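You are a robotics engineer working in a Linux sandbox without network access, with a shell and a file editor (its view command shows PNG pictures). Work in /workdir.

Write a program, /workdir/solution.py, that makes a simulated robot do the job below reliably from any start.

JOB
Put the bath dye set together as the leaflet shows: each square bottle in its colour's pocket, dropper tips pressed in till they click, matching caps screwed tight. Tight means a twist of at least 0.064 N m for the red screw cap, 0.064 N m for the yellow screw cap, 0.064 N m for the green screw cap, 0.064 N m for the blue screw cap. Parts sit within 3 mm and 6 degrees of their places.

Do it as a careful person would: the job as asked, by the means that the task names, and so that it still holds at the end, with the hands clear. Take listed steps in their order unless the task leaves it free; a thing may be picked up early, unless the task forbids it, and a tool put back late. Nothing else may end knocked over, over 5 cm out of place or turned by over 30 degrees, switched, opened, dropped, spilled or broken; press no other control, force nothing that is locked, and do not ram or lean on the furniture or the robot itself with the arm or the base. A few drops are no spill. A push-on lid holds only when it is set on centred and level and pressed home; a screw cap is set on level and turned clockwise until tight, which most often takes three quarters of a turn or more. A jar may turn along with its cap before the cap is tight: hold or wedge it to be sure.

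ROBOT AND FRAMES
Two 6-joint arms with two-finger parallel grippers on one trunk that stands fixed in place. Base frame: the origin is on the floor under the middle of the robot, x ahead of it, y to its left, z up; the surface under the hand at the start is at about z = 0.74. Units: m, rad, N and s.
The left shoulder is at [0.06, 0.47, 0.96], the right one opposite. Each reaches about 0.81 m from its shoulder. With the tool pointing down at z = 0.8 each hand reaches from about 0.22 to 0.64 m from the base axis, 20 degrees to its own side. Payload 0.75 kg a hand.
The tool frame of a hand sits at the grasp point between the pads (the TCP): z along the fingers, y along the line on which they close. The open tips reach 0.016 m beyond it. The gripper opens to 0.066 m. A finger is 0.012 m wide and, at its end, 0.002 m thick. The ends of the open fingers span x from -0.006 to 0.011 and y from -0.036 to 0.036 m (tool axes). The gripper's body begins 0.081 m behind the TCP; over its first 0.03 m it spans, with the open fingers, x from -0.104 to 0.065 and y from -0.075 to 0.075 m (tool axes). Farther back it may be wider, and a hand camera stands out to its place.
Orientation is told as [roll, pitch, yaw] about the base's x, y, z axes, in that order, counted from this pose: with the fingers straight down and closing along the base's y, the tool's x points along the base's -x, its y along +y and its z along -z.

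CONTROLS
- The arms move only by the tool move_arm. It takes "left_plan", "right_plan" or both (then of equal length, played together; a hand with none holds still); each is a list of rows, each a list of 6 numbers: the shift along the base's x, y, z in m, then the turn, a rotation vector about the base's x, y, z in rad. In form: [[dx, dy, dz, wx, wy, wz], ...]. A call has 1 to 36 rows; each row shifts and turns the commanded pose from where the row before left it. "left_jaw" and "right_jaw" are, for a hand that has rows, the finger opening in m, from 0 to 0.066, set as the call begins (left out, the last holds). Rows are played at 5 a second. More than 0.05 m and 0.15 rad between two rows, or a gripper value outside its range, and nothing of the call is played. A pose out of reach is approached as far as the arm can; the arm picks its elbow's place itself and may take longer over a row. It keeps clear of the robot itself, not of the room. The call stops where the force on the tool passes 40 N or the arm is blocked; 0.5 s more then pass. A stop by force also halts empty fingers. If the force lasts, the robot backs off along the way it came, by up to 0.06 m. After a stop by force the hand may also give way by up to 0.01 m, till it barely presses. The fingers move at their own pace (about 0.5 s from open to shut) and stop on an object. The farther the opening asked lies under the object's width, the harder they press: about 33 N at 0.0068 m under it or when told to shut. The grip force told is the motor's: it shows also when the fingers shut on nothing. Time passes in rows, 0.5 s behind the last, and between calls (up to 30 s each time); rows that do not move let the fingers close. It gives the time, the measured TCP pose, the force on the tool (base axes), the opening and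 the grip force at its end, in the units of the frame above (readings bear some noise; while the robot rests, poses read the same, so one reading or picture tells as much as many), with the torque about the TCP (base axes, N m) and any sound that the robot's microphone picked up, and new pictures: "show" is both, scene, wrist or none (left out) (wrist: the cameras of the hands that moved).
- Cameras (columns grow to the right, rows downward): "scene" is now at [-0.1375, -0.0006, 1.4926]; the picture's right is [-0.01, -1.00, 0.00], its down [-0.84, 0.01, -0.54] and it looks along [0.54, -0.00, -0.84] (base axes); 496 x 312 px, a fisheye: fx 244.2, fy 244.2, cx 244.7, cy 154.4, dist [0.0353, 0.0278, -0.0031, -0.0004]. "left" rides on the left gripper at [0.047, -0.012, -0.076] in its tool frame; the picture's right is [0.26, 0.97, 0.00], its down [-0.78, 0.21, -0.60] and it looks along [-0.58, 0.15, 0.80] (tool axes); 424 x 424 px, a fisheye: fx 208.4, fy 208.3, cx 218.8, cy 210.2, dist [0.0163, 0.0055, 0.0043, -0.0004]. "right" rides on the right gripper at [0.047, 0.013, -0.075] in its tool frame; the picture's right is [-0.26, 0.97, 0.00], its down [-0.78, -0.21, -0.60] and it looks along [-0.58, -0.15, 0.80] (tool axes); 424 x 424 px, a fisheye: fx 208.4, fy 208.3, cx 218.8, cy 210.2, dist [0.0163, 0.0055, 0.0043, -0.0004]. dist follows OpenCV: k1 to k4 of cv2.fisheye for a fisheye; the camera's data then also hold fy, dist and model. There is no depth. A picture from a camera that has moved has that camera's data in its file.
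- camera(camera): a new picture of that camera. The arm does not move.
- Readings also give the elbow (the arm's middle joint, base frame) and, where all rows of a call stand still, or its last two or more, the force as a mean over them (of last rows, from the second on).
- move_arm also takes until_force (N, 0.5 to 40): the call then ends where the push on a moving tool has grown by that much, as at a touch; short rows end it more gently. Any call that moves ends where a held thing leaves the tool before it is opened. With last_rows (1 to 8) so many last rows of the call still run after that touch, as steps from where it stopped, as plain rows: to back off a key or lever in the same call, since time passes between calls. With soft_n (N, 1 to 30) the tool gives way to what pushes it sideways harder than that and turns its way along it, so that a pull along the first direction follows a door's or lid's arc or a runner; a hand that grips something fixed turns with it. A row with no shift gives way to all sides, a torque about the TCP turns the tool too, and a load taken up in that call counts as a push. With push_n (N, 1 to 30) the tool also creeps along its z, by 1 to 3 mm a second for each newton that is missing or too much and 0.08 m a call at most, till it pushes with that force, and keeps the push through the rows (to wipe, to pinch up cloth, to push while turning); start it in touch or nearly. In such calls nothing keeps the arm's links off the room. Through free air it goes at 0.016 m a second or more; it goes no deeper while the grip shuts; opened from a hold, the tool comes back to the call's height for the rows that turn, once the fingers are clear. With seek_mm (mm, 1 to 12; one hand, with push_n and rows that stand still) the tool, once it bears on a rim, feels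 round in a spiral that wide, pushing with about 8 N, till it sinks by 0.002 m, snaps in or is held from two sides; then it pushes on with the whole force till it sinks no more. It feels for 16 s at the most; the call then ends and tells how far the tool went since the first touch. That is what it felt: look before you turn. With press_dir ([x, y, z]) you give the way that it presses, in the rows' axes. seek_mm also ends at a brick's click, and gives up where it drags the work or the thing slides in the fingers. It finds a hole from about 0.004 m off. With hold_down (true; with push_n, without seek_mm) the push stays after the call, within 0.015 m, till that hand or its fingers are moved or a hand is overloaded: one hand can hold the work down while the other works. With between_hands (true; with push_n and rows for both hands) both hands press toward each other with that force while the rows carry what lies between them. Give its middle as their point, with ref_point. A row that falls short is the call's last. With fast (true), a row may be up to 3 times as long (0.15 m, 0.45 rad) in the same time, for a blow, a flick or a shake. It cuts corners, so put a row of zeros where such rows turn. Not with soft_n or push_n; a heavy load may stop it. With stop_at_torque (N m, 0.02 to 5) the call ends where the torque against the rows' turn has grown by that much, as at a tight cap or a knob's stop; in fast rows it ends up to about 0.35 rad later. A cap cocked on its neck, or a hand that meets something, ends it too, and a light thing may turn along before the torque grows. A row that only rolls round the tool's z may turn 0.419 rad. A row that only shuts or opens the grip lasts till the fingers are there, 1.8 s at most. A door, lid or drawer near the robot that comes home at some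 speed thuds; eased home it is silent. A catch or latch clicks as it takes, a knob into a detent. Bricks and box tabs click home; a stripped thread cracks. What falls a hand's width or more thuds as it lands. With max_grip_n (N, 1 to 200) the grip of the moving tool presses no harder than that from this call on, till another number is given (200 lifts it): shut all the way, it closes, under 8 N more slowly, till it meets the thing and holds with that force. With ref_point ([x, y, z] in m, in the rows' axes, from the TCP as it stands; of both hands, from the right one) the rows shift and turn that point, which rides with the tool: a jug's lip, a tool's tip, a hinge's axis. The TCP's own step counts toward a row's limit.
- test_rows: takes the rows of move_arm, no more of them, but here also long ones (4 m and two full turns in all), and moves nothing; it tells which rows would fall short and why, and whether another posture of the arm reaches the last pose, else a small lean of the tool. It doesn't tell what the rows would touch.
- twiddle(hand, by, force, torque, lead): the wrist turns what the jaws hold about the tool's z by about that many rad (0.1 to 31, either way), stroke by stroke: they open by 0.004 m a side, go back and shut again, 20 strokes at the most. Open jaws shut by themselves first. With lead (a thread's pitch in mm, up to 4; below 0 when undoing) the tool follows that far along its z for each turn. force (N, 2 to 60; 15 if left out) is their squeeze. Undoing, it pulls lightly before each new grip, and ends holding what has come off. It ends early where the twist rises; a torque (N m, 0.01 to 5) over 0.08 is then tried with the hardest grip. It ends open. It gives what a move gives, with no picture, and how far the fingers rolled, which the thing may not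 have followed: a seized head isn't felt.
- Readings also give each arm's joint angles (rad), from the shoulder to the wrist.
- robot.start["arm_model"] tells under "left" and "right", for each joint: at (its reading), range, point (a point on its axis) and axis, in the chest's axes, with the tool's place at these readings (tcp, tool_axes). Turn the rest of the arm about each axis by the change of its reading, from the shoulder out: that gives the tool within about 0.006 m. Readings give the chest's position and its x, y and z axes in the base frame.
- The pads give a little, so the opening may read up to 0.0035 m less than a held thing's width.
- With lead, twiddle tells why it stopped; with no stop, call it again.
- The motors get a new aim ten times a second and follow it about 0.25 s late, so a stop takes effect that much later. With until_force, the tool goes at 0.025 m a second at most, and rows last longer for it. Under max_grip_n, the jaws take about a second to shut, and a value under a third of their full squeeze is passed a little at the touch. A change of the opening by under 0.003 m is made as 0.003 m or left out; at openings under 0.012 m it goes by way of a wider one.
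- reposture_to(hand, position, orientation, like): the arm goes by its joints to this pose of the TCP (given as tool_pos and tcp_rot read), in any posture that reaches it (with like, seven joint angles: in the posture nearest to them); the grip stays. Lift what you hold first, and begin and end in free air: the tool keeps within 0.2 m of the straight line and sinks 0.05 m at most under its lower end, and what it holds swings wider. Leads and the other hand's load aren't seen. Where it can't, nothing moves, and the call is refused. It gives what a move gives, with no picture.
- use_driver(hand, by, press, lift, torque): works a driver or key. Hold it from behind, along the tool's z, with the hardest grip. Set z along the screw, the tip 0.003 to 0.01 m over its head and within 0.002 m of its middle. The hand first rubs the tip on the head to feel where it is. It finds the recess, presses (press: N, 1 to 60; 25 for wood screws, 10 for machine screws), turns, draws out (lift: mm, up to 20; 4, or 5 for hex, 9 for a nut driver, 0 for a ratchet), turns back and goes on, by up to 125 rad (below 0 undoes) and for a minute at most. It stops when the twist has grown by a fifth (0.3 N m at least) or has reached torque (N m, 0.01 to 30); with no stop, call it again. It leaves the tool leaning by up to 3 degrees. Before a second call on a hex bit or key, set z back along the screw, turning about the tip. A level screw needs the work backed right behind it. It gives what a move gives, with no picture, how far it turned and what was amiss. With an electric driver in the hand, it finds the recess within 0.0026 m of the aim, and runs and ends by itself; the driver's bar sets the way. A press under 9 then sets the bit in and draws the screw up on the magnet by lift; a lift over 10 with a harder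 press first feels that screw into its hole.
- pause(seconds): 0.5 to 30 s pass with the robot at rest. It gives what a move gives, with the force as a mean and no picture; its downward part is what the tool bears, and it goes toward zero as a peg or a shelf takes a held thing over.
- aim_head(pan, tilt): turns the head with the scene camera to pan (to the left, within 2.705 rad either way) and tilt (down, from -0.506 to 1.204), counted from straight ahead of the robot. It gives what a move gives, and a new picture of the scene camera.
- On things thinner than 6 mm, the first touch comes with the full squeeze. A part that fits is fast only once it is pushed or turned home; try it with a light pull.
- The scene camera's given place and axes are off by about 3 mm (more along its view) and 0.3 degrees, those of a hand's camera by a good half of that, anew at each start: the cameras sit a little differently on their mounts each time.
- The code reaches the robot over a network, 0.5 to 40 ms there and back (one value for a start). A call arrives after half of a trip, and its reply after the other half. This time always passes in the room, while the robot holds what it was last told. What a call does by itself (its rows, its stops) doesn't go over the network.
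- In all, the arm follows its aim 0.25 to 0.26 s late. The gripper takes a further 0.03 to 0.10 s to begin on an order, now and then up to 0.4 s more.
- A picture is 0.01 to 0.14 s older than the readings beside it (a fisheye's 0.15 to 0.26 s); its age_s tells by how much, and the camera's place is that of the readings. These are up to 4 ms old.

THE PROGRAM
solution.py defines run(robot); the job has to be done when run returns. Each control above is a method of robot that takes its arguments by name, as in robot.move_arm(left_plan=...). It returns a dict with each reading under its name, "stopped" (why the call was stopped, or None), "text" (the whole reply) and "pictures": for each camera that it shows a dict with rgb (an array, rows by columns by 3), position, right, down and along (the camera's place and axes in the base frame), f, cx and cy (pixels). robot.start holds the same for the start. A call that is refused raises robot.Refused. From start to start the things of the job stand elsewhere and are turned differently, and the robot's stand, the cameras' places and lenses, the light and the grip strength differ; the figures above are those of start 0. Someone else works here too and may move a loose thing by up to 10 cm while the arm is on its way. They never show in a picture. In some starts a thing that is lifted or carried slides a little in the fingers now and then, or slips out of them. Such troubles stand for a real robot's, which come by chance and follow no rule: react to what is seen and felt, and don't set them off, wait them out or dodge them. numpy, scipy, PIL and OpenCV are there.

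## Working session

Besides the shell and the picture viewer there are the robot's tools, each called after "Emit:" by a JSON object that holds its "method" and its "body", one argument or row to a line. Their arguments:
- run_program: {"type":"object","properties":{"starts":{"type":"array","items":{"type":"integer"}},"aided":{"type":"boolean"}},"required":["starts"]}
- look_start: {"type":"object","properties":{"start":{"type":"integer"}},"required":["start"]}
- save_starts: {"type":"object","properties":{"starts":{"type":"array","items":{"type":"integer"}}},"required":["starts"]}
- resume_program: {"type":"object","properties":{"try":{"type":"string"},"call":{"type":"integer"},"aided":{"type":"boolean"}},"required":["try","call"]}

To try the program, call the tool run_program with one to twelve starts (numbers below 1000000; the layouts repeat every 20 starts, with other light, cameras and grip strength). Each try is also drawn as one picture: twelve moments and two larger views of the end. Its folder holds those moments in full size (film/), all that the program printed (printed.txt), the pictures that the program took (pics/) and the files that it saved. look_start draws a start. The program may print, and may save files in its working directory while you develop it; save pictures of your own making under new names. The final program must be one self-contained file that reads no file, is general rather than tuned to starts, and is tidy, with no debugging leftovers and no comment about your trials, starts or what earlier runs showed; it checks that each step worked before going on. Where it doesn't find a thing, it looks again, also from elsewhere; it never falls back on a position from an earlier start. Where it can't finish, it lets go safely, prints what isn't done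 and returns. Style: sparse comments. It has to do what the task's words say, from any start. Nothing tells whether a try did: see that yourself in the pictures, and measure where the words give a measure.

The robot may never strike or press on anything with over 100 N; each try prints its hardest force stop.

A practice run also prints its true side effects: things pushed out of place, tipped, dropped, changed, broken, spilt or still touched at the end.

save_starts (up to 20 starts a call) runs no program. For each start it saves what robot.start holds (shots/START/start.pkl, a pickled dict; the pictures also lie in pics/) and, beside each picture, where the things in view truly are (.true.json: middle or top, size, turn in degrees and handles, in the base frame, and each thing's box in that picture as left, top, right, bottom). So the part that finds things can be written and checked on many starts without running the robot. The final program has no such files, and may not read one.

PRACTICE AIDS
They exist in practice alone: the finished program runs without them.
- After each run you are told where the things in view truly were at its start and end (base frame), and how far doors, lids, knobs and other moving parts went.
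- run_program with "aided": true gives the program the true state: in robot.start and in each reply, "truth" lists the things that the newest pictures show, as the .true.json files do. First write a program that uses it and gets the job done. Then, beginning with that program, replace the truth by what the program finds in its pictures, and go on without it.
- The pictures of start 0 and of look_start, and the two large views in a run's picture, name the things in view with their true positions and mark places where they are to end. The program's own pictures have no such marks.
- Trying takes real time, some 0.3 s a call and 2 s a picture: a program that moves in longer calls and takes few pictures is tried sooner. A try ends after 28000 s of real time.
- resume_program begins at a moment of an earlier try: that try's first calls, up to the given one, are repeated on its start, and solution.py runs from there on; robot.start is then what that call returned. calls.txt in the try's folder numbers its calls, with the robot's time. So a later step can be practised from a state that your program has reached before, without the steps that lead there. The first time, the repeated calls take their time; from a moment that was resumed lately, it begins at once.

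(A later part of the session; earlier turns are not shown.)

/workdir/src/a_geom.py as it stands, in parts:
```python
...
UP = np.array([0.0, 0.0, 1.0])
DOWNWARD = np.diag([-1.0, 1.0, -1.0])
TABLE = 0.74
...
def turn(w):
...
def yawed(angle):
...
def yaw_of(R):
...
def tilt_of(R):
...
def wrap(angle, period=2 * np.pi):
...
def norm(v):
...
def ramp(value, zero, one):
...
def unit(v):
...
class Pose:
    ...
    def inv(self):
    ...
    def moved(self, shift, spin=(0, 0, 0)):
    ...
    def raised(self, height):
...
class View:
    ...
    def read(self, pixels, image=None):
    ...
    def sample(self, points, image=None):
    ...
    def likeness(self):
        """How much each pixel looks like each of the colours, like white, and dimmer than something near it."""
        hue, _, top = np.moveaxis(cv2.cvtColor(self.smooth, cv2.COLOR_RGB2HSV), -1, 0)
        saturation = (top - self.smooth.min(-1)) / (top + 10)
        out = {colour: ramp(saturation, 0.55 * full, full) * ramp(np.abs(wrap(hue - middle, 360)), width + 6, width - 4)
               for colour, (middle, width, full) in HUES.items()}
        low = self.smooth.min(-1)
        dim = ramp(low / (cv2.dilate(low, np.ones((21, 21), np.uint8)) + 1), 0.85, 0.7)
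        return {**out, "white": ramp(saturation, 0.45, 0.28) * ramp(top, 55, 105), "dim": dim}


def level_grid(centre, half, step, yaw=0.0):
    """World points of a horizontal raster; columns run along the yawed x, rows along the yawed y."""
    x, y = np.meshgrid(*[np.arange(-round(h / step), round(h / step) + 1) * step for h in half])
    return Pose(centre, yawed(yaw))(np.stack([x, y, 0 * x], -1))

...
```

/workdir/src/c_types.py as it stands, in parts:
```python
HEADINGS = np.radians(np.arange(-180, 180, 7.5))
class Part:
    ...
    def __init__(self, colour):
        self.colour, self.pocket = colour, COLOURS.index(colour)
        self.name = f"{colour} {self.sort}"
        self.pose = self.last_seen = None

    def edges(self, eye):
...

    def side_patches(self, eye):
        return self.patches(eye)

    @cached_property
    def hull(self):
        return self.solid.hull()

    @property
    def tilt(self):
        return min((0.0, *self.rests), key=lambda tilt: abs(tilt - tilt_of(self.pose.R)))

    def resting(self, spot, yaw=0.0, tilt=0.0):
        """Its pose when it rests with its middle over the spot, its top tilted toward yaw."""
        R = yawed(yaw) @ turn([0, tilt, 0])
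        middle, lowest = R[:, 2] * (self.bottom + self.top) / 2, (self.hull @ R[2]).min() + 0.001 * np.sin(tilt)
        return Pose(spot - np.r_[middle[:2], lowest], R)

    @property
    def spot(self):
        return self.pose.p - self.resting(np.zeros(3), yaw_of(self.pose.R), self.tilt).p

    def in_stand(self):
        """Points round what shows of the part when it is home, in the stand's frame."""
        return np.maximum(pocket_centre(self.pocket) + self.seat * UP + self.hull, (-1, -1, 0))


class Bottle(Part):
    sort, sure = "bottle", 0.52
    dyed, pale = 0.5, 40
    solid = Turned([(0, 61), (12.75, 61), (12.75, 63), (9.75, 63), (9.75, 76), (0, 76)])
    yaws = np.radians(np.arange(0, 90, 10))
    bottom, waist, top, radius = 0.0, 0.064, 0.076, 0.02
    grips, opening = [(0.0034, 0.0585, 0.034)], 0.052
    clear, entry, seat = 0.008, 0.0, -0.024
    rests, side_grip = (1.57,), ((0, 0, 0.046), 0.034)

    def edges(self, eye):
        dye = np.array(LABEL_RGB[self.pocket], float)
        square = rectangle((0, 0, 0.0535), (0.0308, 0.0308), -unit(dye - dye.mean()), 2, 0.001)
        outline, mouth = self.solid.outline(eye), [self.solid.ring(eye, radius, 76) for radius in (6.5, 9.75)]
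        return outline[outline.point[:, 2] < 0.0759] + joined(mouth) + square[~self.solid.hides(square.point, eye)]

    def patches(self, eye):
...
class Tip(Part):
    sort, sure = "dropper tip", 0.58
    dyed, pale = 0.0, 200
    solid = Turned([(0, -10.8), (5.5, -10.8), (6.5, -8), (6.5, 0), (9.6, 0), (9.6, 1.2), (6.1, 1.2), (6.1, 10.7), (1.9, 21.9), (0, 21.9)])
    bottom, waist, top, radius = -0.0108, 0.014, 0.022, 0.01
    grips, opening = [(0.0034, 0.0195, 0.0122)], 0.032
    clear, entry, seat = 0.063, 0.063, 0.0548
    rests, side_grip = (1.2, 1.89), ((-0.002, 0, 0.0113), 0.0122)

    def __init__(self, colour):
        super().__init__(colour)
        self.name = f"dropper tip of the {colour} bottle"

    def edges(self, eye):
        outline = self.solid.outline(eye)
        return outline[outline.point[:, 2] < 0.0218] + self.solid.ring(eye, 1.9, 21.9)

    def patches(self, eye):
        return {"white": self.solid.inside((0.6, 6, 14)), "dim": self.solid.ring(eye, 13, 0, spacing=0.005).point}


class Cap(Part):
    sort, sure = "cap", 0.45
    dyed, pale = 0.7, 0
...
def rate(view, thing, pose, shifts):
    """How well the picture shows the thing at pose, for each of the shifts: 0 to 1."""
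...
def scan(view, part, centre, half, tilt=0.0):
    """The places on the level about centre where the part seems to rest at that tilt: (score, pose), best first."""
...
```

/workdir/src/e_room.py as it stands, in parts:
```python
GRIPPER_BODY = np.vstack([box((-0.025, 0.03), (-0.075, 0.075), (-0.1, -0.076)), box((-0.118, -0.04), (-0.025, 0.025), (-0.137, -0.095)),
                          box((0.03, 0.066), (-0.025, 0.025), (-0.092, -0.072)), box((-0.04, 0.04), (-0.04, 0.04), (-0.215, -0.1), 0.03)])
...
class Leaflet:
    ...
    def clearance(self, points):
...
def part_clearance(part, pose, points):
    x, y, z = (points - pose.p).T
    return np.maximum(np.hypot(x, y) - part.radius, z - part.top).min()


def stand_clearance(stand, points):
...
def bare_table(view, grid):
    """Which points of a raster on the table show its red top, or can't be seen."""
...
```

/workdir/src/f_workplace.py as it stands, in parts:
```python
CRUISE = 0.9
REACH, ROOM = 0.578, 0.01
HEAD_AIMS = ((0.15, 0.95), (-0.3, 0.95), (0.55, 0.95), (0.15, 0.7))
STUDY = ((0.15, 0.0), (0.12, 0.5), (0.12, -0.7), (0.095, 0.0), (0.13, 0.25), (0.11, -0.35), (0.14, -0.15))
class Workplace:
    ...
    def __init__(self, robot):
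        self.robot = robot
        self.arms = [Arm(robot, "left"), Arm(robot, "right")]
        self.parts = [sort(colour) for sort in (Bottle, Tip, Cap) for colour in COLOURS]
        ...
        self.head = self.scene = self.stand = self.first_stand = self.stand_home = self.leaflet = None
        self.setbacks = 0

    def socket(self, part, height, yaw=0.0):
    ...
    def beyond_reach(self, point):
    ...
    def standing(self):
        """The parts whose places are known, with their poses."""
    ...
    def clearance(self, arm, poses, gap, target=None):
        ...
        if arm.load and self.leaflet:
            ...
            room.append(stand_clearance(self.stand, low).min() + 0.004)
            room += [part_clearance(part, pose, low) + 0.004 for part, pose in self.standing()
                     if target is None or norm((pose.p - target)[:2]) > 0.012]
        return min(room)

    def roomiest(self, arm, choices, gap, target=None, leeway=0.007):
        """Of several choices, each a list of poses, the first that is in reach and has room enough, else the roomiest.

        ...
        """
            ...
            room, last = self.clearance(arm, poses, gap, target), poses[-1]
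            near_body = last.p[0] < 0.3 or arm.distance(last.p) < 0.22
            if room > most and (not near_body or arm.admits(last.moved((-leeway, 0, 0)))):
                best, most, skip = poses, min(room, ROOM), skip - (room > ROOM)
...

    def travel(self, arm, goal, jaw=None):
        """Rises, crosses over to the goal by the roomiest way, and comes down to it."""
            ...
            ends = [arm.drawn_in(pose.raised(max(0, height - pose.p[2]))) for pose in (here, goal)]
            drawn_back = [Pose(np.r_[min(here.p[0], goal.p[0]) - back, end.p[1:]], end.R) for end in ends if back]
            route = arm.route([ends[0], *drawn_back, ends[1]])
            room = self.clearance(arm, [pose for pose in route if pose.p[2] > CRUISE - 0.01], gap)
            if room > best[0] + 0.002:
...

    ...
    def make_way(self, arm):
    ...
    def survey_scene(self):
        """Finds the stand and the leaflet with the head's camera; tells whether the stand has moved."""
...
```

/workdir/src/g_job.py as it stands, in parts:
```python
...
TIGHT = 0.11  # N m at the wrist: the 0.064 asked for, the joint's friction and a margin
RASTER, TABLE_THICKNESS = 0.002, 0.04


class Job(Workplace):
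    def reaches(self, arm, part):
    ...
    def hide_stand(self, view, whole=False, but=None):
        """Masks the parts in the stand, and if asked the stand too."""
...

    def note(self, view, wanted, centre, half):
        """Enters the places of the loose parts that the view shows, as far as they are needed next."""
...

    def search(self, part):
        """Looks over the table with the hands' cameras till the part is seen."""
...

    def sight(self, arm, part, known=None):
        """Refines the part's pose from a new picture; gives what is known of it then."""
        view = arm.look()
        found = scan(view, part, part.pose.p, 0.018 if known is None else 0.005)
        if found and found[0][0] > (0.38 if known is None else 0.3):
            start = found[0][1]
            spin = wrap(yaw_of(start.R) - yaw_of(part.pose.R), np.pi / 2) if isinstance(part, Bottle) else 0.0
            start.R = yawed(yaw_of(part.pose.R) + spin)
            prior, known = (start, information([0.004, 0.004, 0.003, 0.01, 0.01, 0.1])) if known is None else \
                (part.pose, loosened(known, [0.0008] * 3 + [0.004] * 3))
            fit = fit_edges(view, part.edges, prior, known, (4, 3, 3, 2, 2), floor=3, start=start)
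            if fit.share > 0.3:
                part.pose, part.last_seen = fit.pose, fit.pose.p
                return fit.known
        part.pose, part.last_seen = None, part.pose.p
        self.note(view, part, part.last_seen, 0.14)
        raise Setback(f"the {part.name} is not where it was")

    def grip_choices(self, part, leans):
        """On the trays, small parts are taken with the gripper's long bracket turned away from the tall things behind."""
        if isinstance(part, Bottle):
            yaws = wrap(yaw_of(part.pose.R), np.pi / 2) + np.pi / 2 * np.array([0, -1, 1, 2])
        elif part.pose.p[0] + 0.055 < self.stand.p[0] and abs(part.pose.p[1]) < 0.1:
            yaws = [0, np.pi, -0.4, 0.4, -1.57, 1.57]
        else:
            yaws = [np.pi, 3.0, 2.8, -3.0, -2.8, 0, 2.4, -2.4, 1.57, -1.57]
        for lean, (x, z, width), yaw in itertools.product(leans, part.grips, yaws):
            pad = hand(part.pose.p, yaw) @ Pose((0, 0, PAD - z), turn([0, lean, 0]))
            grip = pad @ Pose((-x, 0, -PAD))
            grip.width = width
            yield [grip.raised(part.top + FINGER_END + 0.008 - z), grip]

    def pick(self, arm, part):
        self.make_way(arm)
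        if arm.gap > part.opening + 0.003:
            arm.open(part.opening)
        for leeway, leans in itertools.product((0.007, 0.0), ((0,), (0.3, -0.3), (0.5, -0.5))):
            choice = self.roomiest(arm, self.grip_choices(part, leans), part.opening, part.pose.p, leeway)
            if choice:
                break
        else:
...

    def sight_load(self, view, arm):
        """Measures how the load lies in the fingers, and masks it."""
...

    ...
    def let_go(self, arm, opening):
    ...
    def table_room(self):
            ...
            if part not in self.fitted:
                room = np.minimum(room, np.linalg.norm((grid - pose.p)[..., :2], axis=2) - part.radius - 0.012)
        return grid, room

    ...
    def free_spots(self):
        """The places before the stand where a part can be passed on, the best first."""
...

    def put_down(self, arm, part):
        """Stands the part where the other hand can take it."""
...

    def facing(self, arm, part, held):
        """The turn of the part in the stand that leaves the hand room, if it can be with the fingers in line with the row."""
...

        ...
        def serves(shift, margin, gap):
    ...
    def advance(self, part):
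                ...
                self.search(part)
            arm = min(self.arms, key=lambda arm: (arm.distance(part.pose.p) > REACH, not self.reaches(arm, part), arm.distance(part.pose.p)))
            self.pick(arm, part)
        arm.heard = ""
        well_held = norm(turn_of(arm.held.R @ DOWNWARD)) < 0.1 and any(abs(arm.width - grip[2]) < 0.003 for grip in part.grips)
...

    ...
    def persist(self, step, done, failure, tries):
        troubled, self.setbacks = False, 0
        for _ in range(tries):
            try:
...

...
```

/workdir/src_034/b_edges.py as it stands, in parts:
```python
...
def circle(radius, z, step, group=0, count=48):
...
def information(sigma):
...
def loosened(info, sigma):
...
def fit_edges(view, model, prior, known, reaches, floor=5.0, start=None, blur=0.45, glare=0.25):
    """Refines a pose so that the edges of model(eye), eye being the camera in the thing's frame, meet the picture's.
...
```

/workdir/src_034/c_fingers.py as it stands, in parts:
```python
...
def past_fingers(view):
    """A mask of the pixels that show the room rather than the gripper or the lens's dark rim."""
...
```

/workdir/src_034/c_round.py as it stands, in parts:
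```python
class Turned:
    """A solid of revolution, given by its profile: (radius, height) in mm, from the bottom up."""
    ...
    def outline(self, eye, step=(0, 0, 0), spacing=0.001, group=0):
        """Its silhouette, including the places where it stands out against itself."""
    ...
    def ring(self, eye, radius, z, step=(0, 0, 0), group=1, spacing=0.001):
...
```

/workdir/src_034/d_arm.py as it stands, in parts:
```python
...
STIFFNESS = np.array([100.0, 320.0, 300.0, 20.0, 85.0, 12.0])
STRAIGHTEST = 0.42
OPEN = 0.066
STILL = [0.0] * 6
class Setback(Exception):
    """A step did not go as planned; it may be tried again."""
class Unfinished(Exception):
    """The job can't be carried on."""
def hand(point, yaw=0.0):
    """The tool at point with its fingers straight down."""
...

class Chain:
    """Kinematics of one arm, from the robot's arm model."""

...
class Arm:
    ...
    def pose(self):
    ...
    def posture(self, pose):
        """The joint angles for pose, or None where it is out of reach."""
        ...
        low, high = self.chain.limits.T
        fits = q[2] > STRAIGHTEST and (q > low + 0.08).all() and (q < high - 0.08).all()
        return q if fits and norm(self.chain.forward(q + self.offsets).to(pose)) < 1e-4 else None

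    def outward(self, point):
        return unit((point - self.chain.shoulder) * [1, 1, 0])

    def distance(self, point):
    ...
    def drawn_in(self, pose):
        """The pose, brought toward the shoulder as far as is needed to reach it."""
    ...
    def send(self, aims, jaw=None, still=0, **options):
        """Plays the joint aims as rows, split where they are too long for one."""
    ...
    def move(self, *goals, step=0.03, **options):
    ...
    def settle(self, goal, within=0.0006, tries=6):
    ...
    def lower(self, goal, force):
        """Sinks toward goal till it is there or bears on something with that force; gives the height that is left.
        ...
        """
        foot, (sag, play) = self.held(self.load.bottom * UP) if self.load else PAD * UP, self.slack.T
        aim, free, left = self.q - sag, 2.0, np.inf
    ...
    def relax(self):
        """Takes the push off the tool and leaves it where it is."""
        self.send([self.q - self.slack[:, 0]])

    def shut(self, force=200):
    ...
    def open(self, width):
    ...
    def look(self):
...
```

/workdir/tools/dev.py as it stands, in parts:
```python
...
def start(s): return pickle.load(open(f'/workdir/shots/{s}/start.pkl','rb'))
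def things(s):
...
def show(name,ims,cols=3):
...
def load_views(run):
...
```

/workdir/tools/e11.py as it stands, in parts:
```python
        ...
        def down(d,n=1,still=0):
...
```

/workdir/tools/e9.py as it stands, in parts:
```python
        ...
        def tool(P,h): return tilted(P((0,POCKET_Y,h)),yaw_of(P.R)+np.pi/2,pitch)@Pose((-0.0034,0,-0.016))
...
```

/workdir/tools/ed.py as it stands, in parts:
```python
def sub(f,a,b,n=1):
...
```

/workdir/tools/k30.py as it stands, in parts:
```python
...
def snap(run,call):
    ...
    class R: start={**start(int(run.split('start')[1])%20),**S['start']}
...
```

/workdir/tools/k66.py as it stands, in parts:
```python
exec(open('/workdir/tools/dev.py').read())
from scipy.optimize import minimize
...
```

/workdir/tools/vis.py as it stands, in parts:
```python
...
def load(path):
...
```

View /workdir/view/f.png

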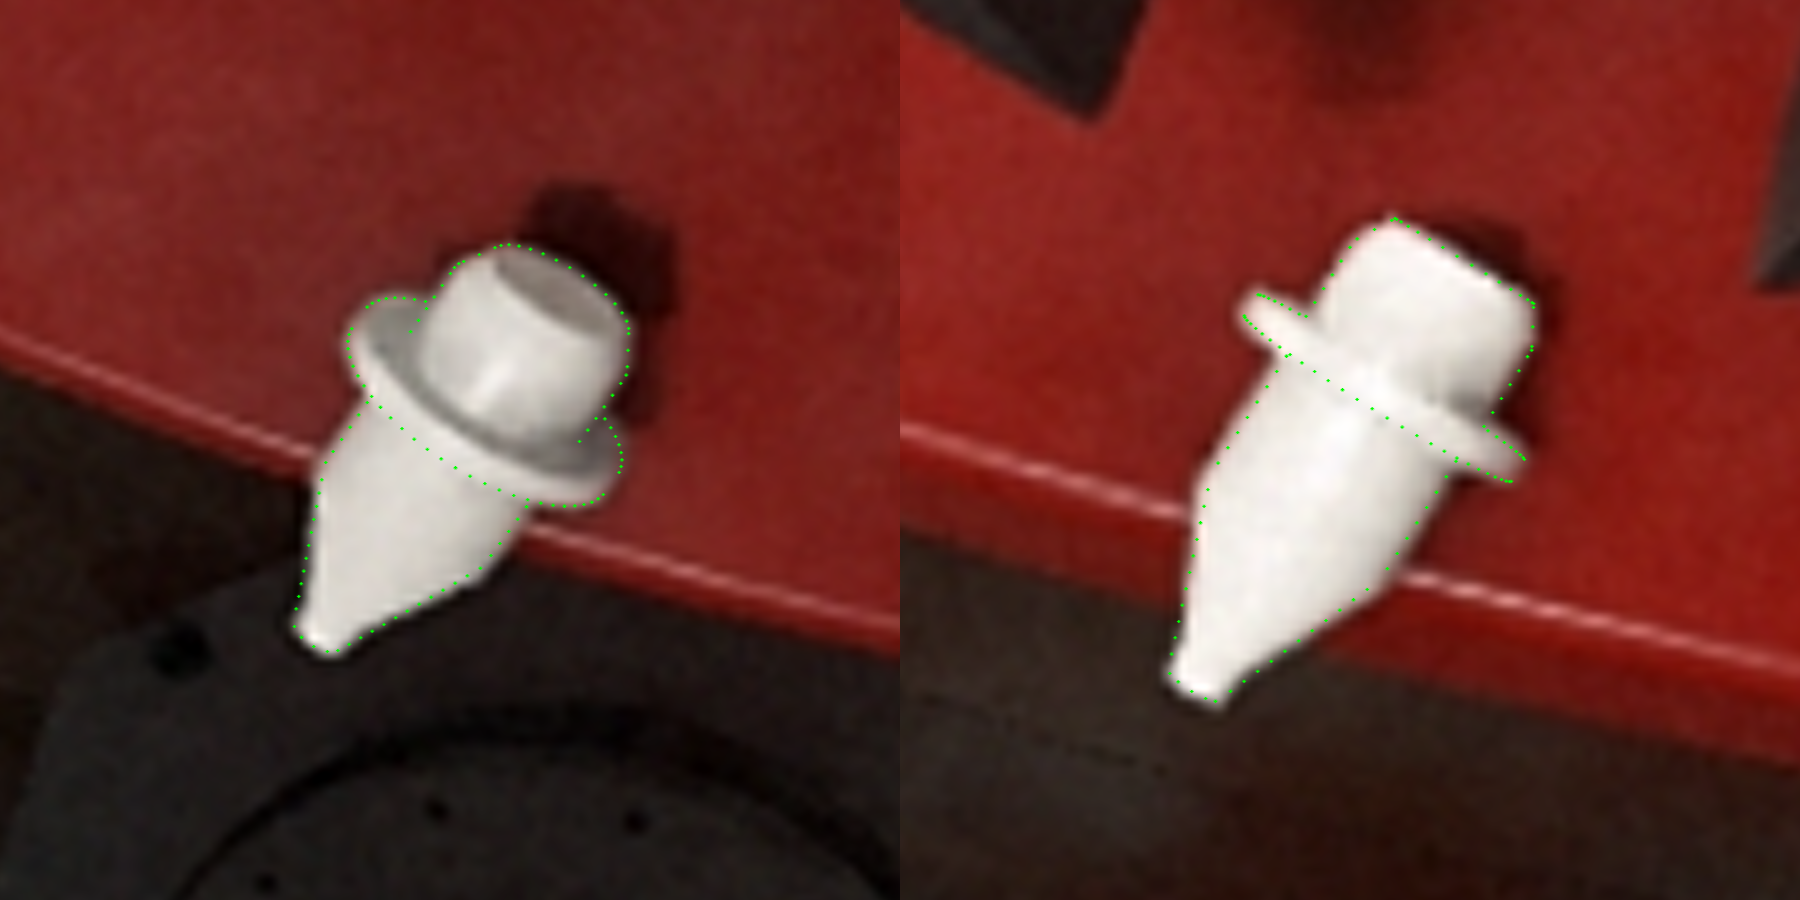

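```bash
cd /workdir && cat > tools/k67.py <<'E'
exec(open('/workdir/tools/dev.py').read())
class New(Tip):
    solid=Turned([(0,-8.5),(5,-8.5),(6.1,-6),(6.1,0),(9.6,0),(9.6,1.5),(6.2,1.5),(6.2,11.5),(1.8,22.6),(0,22.6)])
    bottom,top=-0.0085,0.0226
    def edges(self,eye):
        o=self.solid.outline(eye); return o[o.point[:,2]<0.0225]+self.solid.ring(eye,1.8,22.6)
old,new=Tip('red'),New('red')
S={'table':[],'rack':[],'load':[]}
for run in sorted(glob.glob('/workdir/runs/033_start*'))[:8]:
    V,_=load_views(os.path.basename(run))
    i=0
    while i<len(V)-1:
        v=V[i]; fits=getattr(v,'fits',[])
        if v.tag=='sight' and fits and 'dropper' in fits[0][0] and V[i+1].tag=='sight':
            w=V[i+1]; v.free=past_fingers(v); w.free=past_fingers(w); out=[]
            pr=Pose(fits[0][3],fits[0][4]); table=pr.p[2]<0.752
            for part in (old,new):
                spot=np.r_[pr.p[:2],0.74 if table else 0.744]
                f=scan(v,part,spot,0.01)
                if not f: break
                st=f[0][1]
                a=fit_edges(v,part.edges,st,information([0.004,0.004,0.003,0.01,0.01,0.1]),(4,3,3,2,2),floor=3)
                g=scan(w,part,a.pose.p+part.bottom*UP,0.005)
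                if not g: break
                b=fit_edges(w,part.edges,a.pose,loosened(a.known,[0.0008]*3+[0.004]*3),(4,3,3,2,2),floor=3,start=g[0][1])
                out.append([f[0][0],g[0][0],a.share,b.share,*(b.pose.p*1e3)])
            if len(out)==2: o=np.array(out); S['table' if table else 'rack'].append(np.r_[o[0,:4],o[1,:4],o[1,4:]-o[0,4:],o[1,6]])
            i+=2; continue
        if v.load and 'dropper' in v.load and fits:
            v.free=past_fingers(v); pr=Pose(fits[0][3],fits[0][4]); out=[]
            for part in (old,new):
                a=fit_edges(v,part.edges,pr,information([0.0008,0.0005,0.003,0.004,0.01,0.006]),(3,2,2),3,blur=0.7)
                out.append([a.share,*(v.tool.inv()(a.pose.p)*1e3)])
            o=np.array(out); S['load'].append(np.r_[o[:,0],o[0,1:],o[1,1:]-o[0,1:]])
        i+=1
for k in S: a=np.array(S[k]); print(k,len(a)); print(a.mean(0)); print(a.std(0))
E
python3 tools/k67.py
```

```text
Traceback (most recent call last):
  File "/workdir/tools/k67.py", line 29, in <module>
    if v.load and 'dropper' in v.load and fits:
       ^^^^^^
AttributeError: 'View' object has no attribute 'load'
```

```bash
cd /workdir && sed -i "s/if v.load and 'dropper'/if getattr(v,'load',None) and 'dropper'/" tools/k67.py && python3 tools/k67.py
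```

```text
table 19
[  0.8    0.78   0.9    0.85   0.79   0.78   0.9    0.87   0.14   0.03  -1.17 751.03]
[0.08 0.11 0.14 0.16 0.08 0.11 0.14 0.15 0.18 0.09 0.94 2.01]
rack 30
[  0.7    0.81   0.87   0.89   0.69   0.81   0.87   0.93  -0.15   0.05  -0.93 758.16]
[0.08 0.05 0.06 0.05 0.08 0.04 0.06 0.04 0.08 0.02 0.12 1.12]
load 78
[ 0.76  0.85  3.62  0.03 19.3  -0.01  0.    0.23]
[0.12 0.1  0.56 0.18 1.05 0.14 0.09 0.54]
```

```bash
cd /workdir && cat > /tmp/e.py <<'E'
exec(open('tools/ed.py').read())
sub('c_types.py','''    solid = Turned([(0, -10.8), (5.5, -10.8), (6.5, -8), (6.5, 0), (9.6, 0), (9.6, 1.2), (6.1, 1.2), (6.1, 10.7), (1.9, 21.9), (0, 21.9)])
    bottom, waist, top, radius = -0.0108, 0.014, 0.022, 0.01
    grips, opening = [(0.0034, 0.0195, 0.0122)], 0.032''','''    solid = Turned([(0, -8.5), (5, -8.5), (6.1, -6), (6.1, 0), (9.6, 0), (9.6, 1.5), (6.2, 1.5), (6.2, 11.5), (1.8, 22.6), (0, 22.6)])
    bottom, waist, top, radius = -0.0085, 0.014, 0.0226, 0.01
    grips, opening = [(0.0034, 0.0213, 0.0122)], 0.032''')
sub('c_types.py','''outline[outline.point[:, 2] < 0.0218] + self.solid.ring(eye, 1.9, 21.9)''','''outline[outline.point[:, 2] < 0.0225] + self.solid.ring(eye, 1.8, 22.6)''')
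sub('c_types.py','''rests, side_grip = (1.2, 1.89), ((-0.002, 0, 0.0113), 0.0122)''','''rests, side_grip = (1.08, 1.89), ((-0.002, 0, 0.0118), 0.0122)''')
sub('c_types.py','''self.solid.ring(eye, 13, 0, spacing=0.005).point}
''','''self.solid.ring(eye, 13, 0, spacing=0.005).point}

    def side_patches(self, eye):
        return {"white": np.outer((-0.005, 0.002, 0.009, 0.016), UP), "dim": box((0, 0), (-0.013, 0.013), (-0.007, 0.02), 0.03)}
''')
E
python3 /tmp/e.py && cat > tools/k68.py <<'E'
exec(open('/workdir/tools/k30.py').read())
j=snap('033_start112',310); V,_=load_views('033_start112'); part=Tip('red')
for i in range(39,50):
    v=V[i]; v.free=past_fingers(v); j.hide_stand(v,whole=True)
    for tilt in (0,*part.rests):
        t=time.time(); f=scan(v,part,np.array((0.31,0.0,0.744)),0.18,tilt)
        print(i,tilt,'%.1fs'%(time.time()-t),[(round(s,2),np.round(p.p[:2]*1e3).tolist(),round(np.degrees(yaw_of(p.R)))) for s,p in f[:4]])
E
python3 tools/k68.py
```

```text
39 0 0.4s [(0.47, [298.0, 2.0], 0)]
39 1.08 5.4s [(0.51, [295.0, 5.0], 165), (0.33, [481.0, -19.0], 23)]
39 1.89 5.2s [(0.71, [295.0, 4.0], 165), (0.33, [472.0, -21.0], -7)]
40 0 0.3s [(0.38, [292.0, 3.0], 0), (0.38, [325.0, -92.0], 0)]
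40 1.08 5.5s [(0.49, [294.0, 5.0], 172), (0.49, [326.0, -97.0], 98)]
40 1.89 5.8s [(0.72, [294.0, 5.0], 165), (0.42, [328.0, -93.0], -7)]
41 0 0.3s [(0.43, [296.0, 4.0], 0)]
41 1.08 6.2s [(0.65, [295.0, 5.0], 165), (0.38, [463.0, 46.0], -112), (0.33, [492.0, -69.0], 135)]
41 1.89 6.2s [(0.56, [297.0, 6.0], 165), (0.35, [456.0, 121.0], 53)]
42 0 0.3s [(0.41, [295.0, 7.0], 0)]
42 1.08 6.0s [(0.58, [294.0, 4.0], 150), (0.4, [133.0, 154.0], -60), (0.39, [469.0, 104.0], -112), (0.38, [134.0, 128.0], -60)]
42 1.89 5.9s [(0.57, [295.0, 6.0], 165), (0.37, [464.0, -17.0], -30), (0.37, [135.0, 133.0], 90), (0.34, [460.0, 101.0], 23)]
43 0 0.3s [(0.67, [426.0, -131.0], 0), (0.43, [294.0, 4.0], 0), (0.31, [424.0, -181.0], 0)]
43 1.08 5.1s [(0.61, [295.0, 5.0], -180), (0.58, [430.0, -134.0], 158), (0.37, [427.0, -182.0], 172), (0.35, [453.0, -69.0], -45)]
43 1.89 5.0s [(0.63, [427.0, -133.0], -23), (0.55, [294.0, 3.0], 165)]
44 0 0.3s [(0.77, [425.0, -132.0], 0), (0.45, [302.0, 8.0], 0), (0.38, [446.0, -90.0], 0), (0.35, [334.0, -88.0], 0)]
44 1.08 5.7s [(0.52, [424.0, -137.0], 112), (0.41, [298.0, 5.0], 90), (0.35, [449.0, -89.0], 172), (0.31, [380.0, -146.0], 45)]
44 1.89 6.1s [(0.54, [424.0, -134.0], -68), (0.38, [296.0, 7.0], 172), (0.36, [297.0, 88.0], 105)]
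45 0 0.3s [(0.61, [424.0, -133.0], 0), (0.54, [302.0, -1.0], 0), (0.32, [441.0, -95.0], 0)]
45 1.08 5.1s [(0.52, [425.0, -135.0], 82), (0.38, [293.0, 2.0], -23), (0.34, [445.0, -98.0], 158)]
45 1.89 5.0s [(0.48, [423.0, -130.0], -53), (0.37, [295.0, 3.0], 158)]
46 0 0.2s [(0.35, [296.0, 13.0], 0)]
46 1.08 3.6s [(0.57, [294.0, 4.0], 135), (0.36, [323.0, -88.0], 53)]
46 1.89 3.7s [(0.37, [287.0, 11.0], -53)]
47 0 0.3s [(0.49, [426.0, -129.0], 0), (0.34, [295.0, -7.0], 0)]
47 1.08 4.1s [(0.66, [293.0, 3.0], -150), (0.56, [428.0, -132.0], -180), (0.37, [433.0, -179.0], -172), (0.31, [486.0, -162.0], 128)]
47 1.89 4.2s [(0.63, [292.0, 1.0], 165), (0.45, [424.0, -132.0], 23), (0.36, [425.0, -188.0], 75)]
48 0 0.2s []
48 1.08 1.9s []
48 1.89 2.2s []
49 0 0.2s [(0.31, [451.0, -90.0], 0)]
49 1.08 1.8s []
49 1.89 1.8s []
```

```bash
cd /workdir && cat > /tmp/e.py <<'E'
exec(open('tools/ed.py').read())
# ---- types
sub('c_types.py','rests, side_grip = (1.57,), ((0, 0, 0.046), 0.034)','rests, side_grip = (1.57,), ((-0.008, 0, 0.046), 0.034)')
sub('c_types.py','''        self.pose = self.last_seen = None
''','''        self.pose, self.last_seen, self.blanks = None, None, []
''')
sub('c_types.py','''    def in_stand(self):''','''    def lose(self):
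        self.blanks.append(self.pose)
        self.pose, self.last_seen = None, self.pose.p

    def in_stand(self):''')
s=open('src/c_types.py').read()
s+='''

def fit_part(view, part, start, prior=None, known=None):
    """Refines the pose of a part that rests on a level surface, from start; prior and known are what earlier pictures told."""
    if prior is None:
        prior, axes = start, np.kron(np.eye(2), start.R)
        known = axes.T @ information([0.004, 0.004, 0.003, 0.01, 0.01, 0.1]) @ axes
    edges = part.side_edges if tilt_of(start.R) > 1 else part.edges
    return fit_edges(view, edges, prior, known, (4, 3, 3, 2, 2), floor=3, start=start)


def scan_fallen(view, part, centre, half):
    """The good fits of the part on its side about centre, best first."""
    fits = [fit_part(view, part, pose) for tilt in part.rests for score, pose in scan(view, part, centre, half, tilt)[:6] if score > 0.4]
    return sorted((fit for fit in fits if fit.share > 0.6 and rate(view, part, fit.pose, np.zeros((1, 3))) > 0.5), key=lambda fit: -fit.share)
'''
open('src/c_types.py','w').write(s)
E
python3 /tmp/e.py && cat > tools/k68.py <<'E'
exec(open('/workdir/tools/k30.py').read())
for run,call,part,rng in (('033_start112',310,Tip('red'),range(39,50)),('033_start115',354,Bottle('blue'),range(42,50))):
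  j=snap(run,call); V,_=load_views(run)
  for i in rng:
    v=V[i]; v.free=past_fingers(v); j.hide_stand(v,whole=True)
    t=time.time(); f=scan_fallen(v,part,np.array((0.31,0.0,0.744)),0.18)
    print(i,'%.1fs'%(time.time()-t),[(round(p.share,2),p.hits,round(float(rate(v,part,p.pose,np.zeros((1,3)))[0]),2),np.round(p.pose.p*1e3).tolist(),round(np.degrees(yaw_of(p.pose.R))),round(np.degrees(tilt_of(p.pose.R)))) for p in f[:4]])
E
python3 tools/k68.py
```

```text
39 11.2s [(0.87, 106, 0.79, [295.0, 5.0, 752.0], 162, 108)]
40 11.6s [(0.85, 107, 0.74, [294.0, 5.0, 752.0], 161, 108)]
41 12.7s [(0.89, 110, 0.68, [295.0, 4.0, 753.0], 162, 108), (0.83, 104, 0.65, [295.0, 4.0, 752.0], 165, 62)]
42 12.3s [(0.94, 116, 0.59, [294.0, 5.0, 753.0], 162, 108)]
43 11.1s [(0.86, 107, 0.61, [293.0, 3.0, 753.0], 162, 108), (0.61, 70, 0.58, [430.0, -132.0, 752.0], 158, 62)]
44 13.0s []
45 10.8s []
46 7.6s []
47 8.9s [(0.77, 95, 0.65, [292.0, 1.0, 753.0], 162, 108)]
48 4.6s []
49 4.2s []
42 3.6s [(0.67, 77, 0.85, [297.0, 21.0, 760.0], 68, 90)]
43 3.4s [(0.83, 90, 0.94, [296.0, 21.0, 762.0], 69, 90)]
44 3.5s [(0.64, 61, 0.86, [291.0, 20.0, 762.0], 70, 90)]
45 3.2s [(0.77, 90, 0.85, [298.0, 23.0, 758.0], 69, 90)]
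46 3.2s [(0.63, 78, 0.86, [293.0, 18.0, 762.0], 69, 90)]
47 2.5s [(0.81, 99, 0.91, [295.0, 23.0, 760.0], 68, 90)]
48 3.6s [(0.81, 67, 0.87, [288.0, 18.0, 761.0], 68, 90)]
49 1.5s []
```

```bash
cd /workdir && cat > /tmp/e.py <<'E'
exec(open('tools/ed.py').read())
sub('c_types.py','''    return sorted((fit for fit in fits if fit.share > 0.6 and rate(view, part, fit.pose, np.zeros((1, 3))) > 0.5), key=lambda fit: -fit.share)''',
'''    rated = [(fit.share + rate(view, part, fit.pose, np.zeros((1, 3)))[0], fit) for fit in fits if fit.share > 0.5]
    return [fit for score, fit in sorted(rated, key=lambda item: -item[0]) if score > 1.25]''')
# ---- arm
sub('d_arm.py','''class Chain:''','''def plumb(pose):
    """The tool in the same place with its fingers turned straight down."""
    return pose.moved((0, 0, 0), unit(np.cross(UP, pose.R[:, 2])) * tilt_of(pose.R @ DOWNWARD))


class Chain:''')
sub('d_arm.py','''fits = q[2] > STRAIGHTEST and (q > low''','''fits = q[2] > STRAIGHTEST and q[4] > STRAIGHTEST_WRIST and (q > low''')
sub('d_arm.py','''STRAIGHTEST = 0.42
''','''STRAIGHTEST, STRAIGHTEST_WRIST = 0.42, 0.3
''')
sub('d_arm.py','''        """Takes the push off the tool and leaves it where it is."""
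        self.send([self.q - self.slack[:, 0]])''','''        """Eases the push off the tool and leaves it where it is."""
        self.send(np.linspace(self.aim_q, self.q - self.slack[:, 0], 4)[1:])''')
sub('d_arm.py','''        foot, (sag, play) = self.held(self.load.bottom * UP) if self.load else PAD * UP, self.slack.T''','''        foot, (sag, play) = self.held(self.load.bottom * UP) if self.load else PAD * UP, self.slack.T''')
# ---- room
sub('e_room.py','''    x, y, z = (points - pose.p).T
    return np.maximum(np.hypot(x, y) - part.radius, z - part.top).min()''','''    x, y, z = pose.inv()(points).T
    return np.max([np.hypot(x, y) - part.radius, z - part.top, part.bottom - z], 0)''')
# ---- workplace
sub('f_workplace.py','''part_clearance(part, pose, low) + 0.004 for part, pose in self.standing()
                     if target is None or norm((pose.p - target)[:2]) > 0.012]
''','''part_clearance(part, pose, low).min() + 0.004 for part, pose in self.standing()
                     if target is None or norm((pose.p - target)[:2]) > 0.012]
            body = np.vstack([pose(GRIPPER_BODY) for pose in poses])
            clutter = self.scene.sample(np.c_[body[:, :2], np.full(len(body), TABLE)], self.scene.clutter)
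            room.append((body[:, 2] - TABLE - CLUTTER_HEIGHT * clutter).min())
''')
sub('f_workplace.py','''REACH, ROOM = 0.578, 0.01
''','''REACH, ROOM, CLUTTER_HEIGHT = 0.578, 0.01, 0.05
''')
sub('f_workplace.py','''            near_body = last.p[0] < 0.3 or arm.distance(last.p) < 0.22
''','''            near_body = any(point[0] < 0.3 or arm.distance(point) < 0.22 for point in (last.p, last(-0.2 * UP)))
''')
sub('f_workplace.py','''            drawn_back = [Pose(np.r_[min(here.p[0], goal.p[0]) - back, end.p[1:]], end.R) for end in ends if back]
            route = arm.route([ends[0], *drawn_back, ends[1]])
''','''            turns = [arm.drawn_in(plumb(end)) if arm.askew(end) else end for end in ends]
            drawn_back = [Pose(np.r_[min(here.p[0], goal.p[0]) - back, end.p[1:]], end.R) for end in turns if back]
            route = arm.route(list(dict.fromkeys([ends[0], turns[0], *drawn_back, turns[1], ends[1]])))
''')
sub('d_arm.py','''    def outward(self, point):''','''    def askew(self, pose):
        """Whether the forearm has to roll far for pose: on a straight way there the wrist could come to lock."""
        q = self.posture(pose)
        return q is None or abs(q[3]) > 0.7

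    def outward(self, point):''')
s=open('src/g_job.py').read()
a=s.index('    def note('); b=s.index('    def search(')
s=s[:a]+'''    def believable(self, part, pose):
        taken = any(norm((pose.p - other.p)[:2]) < 0.018 for _, other in self.standing())
        blank = sum(norm(pose.p - other.p) < 0.012 and abs(tilt_of(pose.R) - tilt_of(other.R)) < 0.3 for other in part.blanks) > 1
        return not taken and not blank and self.beyond_reach(pose.p) < 0.06 and self.leaflet.clearance(pose.p[None]) > 0

    def note(self, view, wanted, centre, half):
        """Enters the places of the loose parts that the view shows, as far as they are needed next."""
        self.hide_stand(view, whole=True)
        sorts = (Tip, Cap) if isinstance(wanted, Tip) else type(wanted)
        centre, scans = np.r_[centre[:2], TRAY_TOP], {}
        for part in self.parts:
            if isinstance(part, sorts) and not part.pose and part not in self.fitted:
                looks = part.sort if isinstance(part, Tip) else part.name
                scans[looks] = scans.get(looks) or scan(view, part, centre, half)
                part.pose = next((pose for score, pose in scans[looks] if score > part.sure and self.believable(part, pose)), None)
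        if not wanted.pose:
            wanted.pose = next((fit.pose for fit in scan_fallen(view, wanted, centre, half) if self.believable(wanted, fit.pose)), None)

'''+s[b:]
a=s.index('    def sight(self'); b=s.index('    def sight_load(')
s=s[:a]+'''    def sight(self, arm, part, known=None):
        """Refines the part's pose from a new picture; gives what is known of it then."""
        view = arm.look()
        found = scan(view, part, part.spot, 0.018 if known is None else 0.005, part.tilt)
        if found and found[0][0] > (0.38 if known is None else 0.3):
            start = found[0][1]
            if not part.tilt:
                spin = wrap(yaw_of(start.R) - yaw_of(part.pose.R), np.pi / 2) if isinstance(part, Bottle) else 0.0
                start.R = yawed(yaw_of(part.pose.R) + spin)
            fit = fit_part(view, part, start) if known is None else \\
                fit_part(view, part, start, part.pose, loosened(known, [0.0008] * 3 + [0.004] * 3))
            rivals = scan_fallen(view, part, part.spot, 0.02) if known is None and fit.share < 0.8 else []
            if fit.share > 0.3 and all(rival.share < fit.share + 0.12 for rival in rivals):
                part.pose, part.last_seen = fit.pose, fit.pose.p
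                return fit.known
        part.lose()
        self.note(view, part, part.last_seen, 0.14)
        raise Setback(f"the {part.name} is not as it was")

    def top_grips(self, part, leans):
        """On the trays, small parts are taken with the gripper's long bracket turned away from the tall things behind."""
        if isinstance(part, Bottle):
            yaws = wrap(yaw_of(part.pose.R), np.pi / 2) + np.pi / 2 * np.array([0, -1, 1, 2])
        elif part.pose.p[0] + 0.055 < self.stand.p[0] and abs(part.pose.p[1]) < 0.1:
            yaws = [0, np.pi, -0.4, 0.4, -1.57, 1.57]
        else:
            yaws = [np.pi, 3.0, 2.8, -3.0, -2.8, 0, 2.4, -2.4, 1.57, -1.57]
        for lean, (x, z, width), yaw in itertools.product(leans, part.grips, yaws):
            pad = hand(part.pose.p, yaw) @ Pose((0, 0, PAD - z), turn([0, lean, 0]))
            grip = pad @ Pose((-x, 0, -PAD))
            grip.width = width
            yield [grip.raised(part.top + FINGER_END + 0.008 - z), grip]

    def side_grips(self, part, pose, holds):
        for held in holds:
            grip = pose @ held.inv()
            grip.width = part.side_grip[1]
            yield [grip.raised(0.14), grip.raised(0.032), grip]

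    def righting_holds(self, arm, part):
        """The ways to hold a fallen part from which the hand can stand it up."""
        return [held for held in part.side_holds(STEEP_SLANTS) if self.resting_place(arm, part, held, 0.0)]

    def choose_grip(self, part):
        """The hand to take the part with, and its poses over it and at it."""
        arms = sorted(self.arms, key=lambda arm: (arm.distance(part.pose.p) > REACH, not self.reaches(arm, part), arm.distance(part.pose.p)))
        if part.tilt:
            self.make_way(None)
            self.righting = [(arm, self.righting_holds(arm, part)) for arm in arms]
            ways = self.righting + [(arm, part.side_holds(FLAT_SLANTS + STEEP_SLANTS)) for arm in arms]
            tiers = [(arm, self.side_grips(part, part.pose, holds), 0.003) for arm, holds in ways]
        else:
            tiers = [(arm, self.top_grips(part, leans), leeway) for arm in arms for leeway in (0.007, 0.0) for leans in LEANS]
        for arm, choices, leeway in tiers:
            self.make_way(arm)
            choice = self.roomiest(arm, choices, part.berth, part.pose.p, leeway)
            if choice:
                return arm, *choice[-2:]
        part.lose()
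        raise Setback(f"the {part.name} can't be got at")

    def pick(self, part):
        arm, hover, grip = self.choose_grip(part)
        if arm.gap > part.berth + 0.003:
            arm.open(part.berth)
        if not part.tilt:
            part.pose = Pose(part.pose.p, yawed(yaw_of(grip.R @ DOWNWARD)))
        wanted, rise = grip.inv() @ part.pose, hover.p[2] - grip.p[2]

        def over(height):
            return part.resting(part.spot + height * UP, yaw_of(part.pose.R), part.tilt) @ wanted.inv()

        above = [[over(rise + 0.025) @ Pose((-shift, 0, 0))] for shift in (0.044, 0.03, 0.015, 0)]
        self.travel(arm, (self.roomiest(arm, above, part.berth) or [hover])[0], jaw=part.berth)
        known = self.sight(arm, part)
        arm.move(over(rise), step=0.015)
        arm.settle(over(rise), 0.0025)
        self.sight(arm, part, known)
        arm.move(over(rise), over(0.008), step=0.008)
        if arm.lower(over(0), 5.0) > 0.004:
            raise Setback(f"the fingers met something over the {part.name}")
        x, _, z = arm.pose.inv()(part.pose.p)
        arm.width = grip.width
        arm.shut()
        if not arm.grips():
            raise Setback(f"the fingers missed the {part.name}")
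        arm.load, arm.held = part, Pose((x, 0, z), wanted.R)
        arm.move(arm.pose.raised(0.025), step=0.008)
        return arm

'''+s[b:]
a=s.index('    def put_down('); b=s.index('    def facing(')
s=s[:a]+'''    def resting_place(self, arm, part, held, tilt, serves=None):
        """Where the hand can set down, at that tilt, the part that it holds so; None if nowhere."""
        yaws = HEADINGS[::2] if tilt_of(held.R @ DOWNWARD) > ASKEW else (0, np.pi, -0.4, 0.4)
        places = (part.resting(spot, yaw, tilt) for spot in self.free_spots() for yaw in yaws)
        if tilt:
            places = (place for place in places if stand_clearance(self.stand, place(part.hull)).min() > 0.006 and serves(place))
        downs = (place @ held.inv() for place in places)
        choice = self.roomiest(arm, ([down.raised(0.12), down.raised(0.035), down] for down in downs), part.opening, part.pose.p)
        return choice and choice[-1] @ held

    def put_down(self, arm, part):
        """Stands the part where either hand can take it; one that is held too flat for that is laid there."""
        def can_be_righted(place):
            return any(self.roomiest(other, self.side_grips(part, place, holds), part.side_berth, part.pose.p) for other, holds in self.righting)

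        self.make_way(arm)
        ways = [(0.0, None)] + [(tilt, serves) for serves in (can_be_righted, bool) for tilt in part.rests]
        place = next(filter(None, (self.resting_place(arm, part, arm.held, *way) for way in ways)), None)
        if not place:
            raise Unfinished(f"there is no room to set the {part.name} down")
        part.pose = place
        self.travel(arm, (place @ arm.held.inv()).raised(0.035))
        view = arm.look()
        self.sight_load(view, arm)
        if bare_table(view, level_grid(part.spot, (0.016, 0.016), 0.002)).mean() < 0.8:
            self.survey_scene()
            raise Setback("something is in the way on the table")
        goal = place @ arm.held.inv()
        arm.move(goal.raised(0.014), step=0.008)
        arm.lower(goal.raised(-0.008), 3.5)
        part.pose = Pose((*(arm.pose @ arm.held).p[:2], place.p[2]), place.R)
        self.let_go(arm, part.berth)
        arm.move(arm.pose.raised(0.04), step=0.012)

'''+s[b:]
open('src/g_job.py','w').write(s)
sub('g_job.py','''            arm = min(self.arms, key=lambda arm: (arm.distance(part.pose.p) > REACH, not self.reaches(arm, part), arm.distance(part.pose.p)))
            self.pick(arm, part)
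''','''            arm = self.pick(part)
''')
sub('g_job.py','''np.linalg.norm((grid - pose.p)[..., :2], axis=2) - part.radius - 0.012)''','''np.linalg.norm((grid - pose.p)[..., :2], axis=2) - part.radius - 0.012)''')
sub('g_job.py','''RASTER, TABLE_THICKNESS = 0.002, 0.04
''','''RASTER, TABLE_THICKNESS, TRAY_TOP = 0.002, 0.04, TABLE + 0.004
LEANS = ((0,), (0.3, -0.3), (0.5, -0.5))
STEEP_SLANTS, FLAT_SLANTS, ASKEW = (0.8, 0.65, 0.95, 0.55, 1.1), (1.45, 1.25, 1.7, 1.95), 0.52
''')
sub('g_job.py','''        troubled, self.setbacks = False, 0
''','''        troubled, self.setbacks = False, 0
''')
sub('f_workplace.py','''        self.setbacks = 0
''','''        self.setbacks, self.righting = 0, []
''')
sub('c_types.py','''    def lose(self):''','''    @property
    def side_berth(self):
        return self.side_grip[1] + 0.014

    @property
    def berth(self):
        """How wide the fingers open to pass by it as it rests."""
        return self.side_berth if self.tilt else self.opening

    def side_holds(self, slants):
        """How it lies in the tool's frame when taken from its side, for fingers at these angles to its axis."""
        pads = [Pose(self.side_grip[0], turn([0, -slant, 0]) @ yawed(side) @ DOWNWARD) for slant in slants for side in (0, np.pi)]
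        return [(pad @ Pose((-0.0034, 0, -PAD))).inv() for pad in pads]

    def lose(self):''')
sub('a_geom.py','''        return {**out, "white": ramp(saturation, 0.45, 0.28) * ramp(top, 55, 105), "dim": dim}
''','''        return {**out, "white": ramp(saturation, 0.45, 0.28) * ramp(top, 55, 105), "dim": dim}

    @cached_property
    def clutter(self):
        """The pixels on and near trays and other pale things."""
        return cv2.dilate((self.likeness["white"] * self.free > 0.3).astype(np.float32), np.ones((5, 5), np.uint8))
''')
E
python3 /tmp/e.py && cat > tools/k69.py <<'E'
exec(open('/workdir/tools/k30.py').read())
ims=[]
for run in sorted(glob.glob('/workdir/runs/033_start*')):
    run=os.path.basename(run); calls=sorted(int(f.split('_')[-1][:-4]) for f in glob.glob(f'/workdir/runs/{run}/snap_*.pkl'))
    j=snap(run,calls[3]); j.free_spots(); v=j.scene
    grid=level_grid((0.4,0.05,TABLE),(0.21,0.55),0.002); rgb=v.sample(grid); c=v.sample(grid,v.clutter)
    rgb[c>0.5]=rgb[c>0.5]*0.5+np.array([0,110,110])
    im=np.clip(rgb,0,255).astype(np.uint8)
    for s in j.free_spots(): q=(s-grid[0,0])[:2]/0.002; cv2.circle(im,(int(q[0]),int(q[1])),2,(0,255,0),-1)
    im=np.ascontiguousarray(im.transpose(1,0,2)[::-1,::-1]); cv2.putText(im,run,(4,14),0,0.45,(255,255,0),1); ims.append(im)
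show('f',ims,3)
E
python3 tools/k69.py
```

```text
(no output)
```

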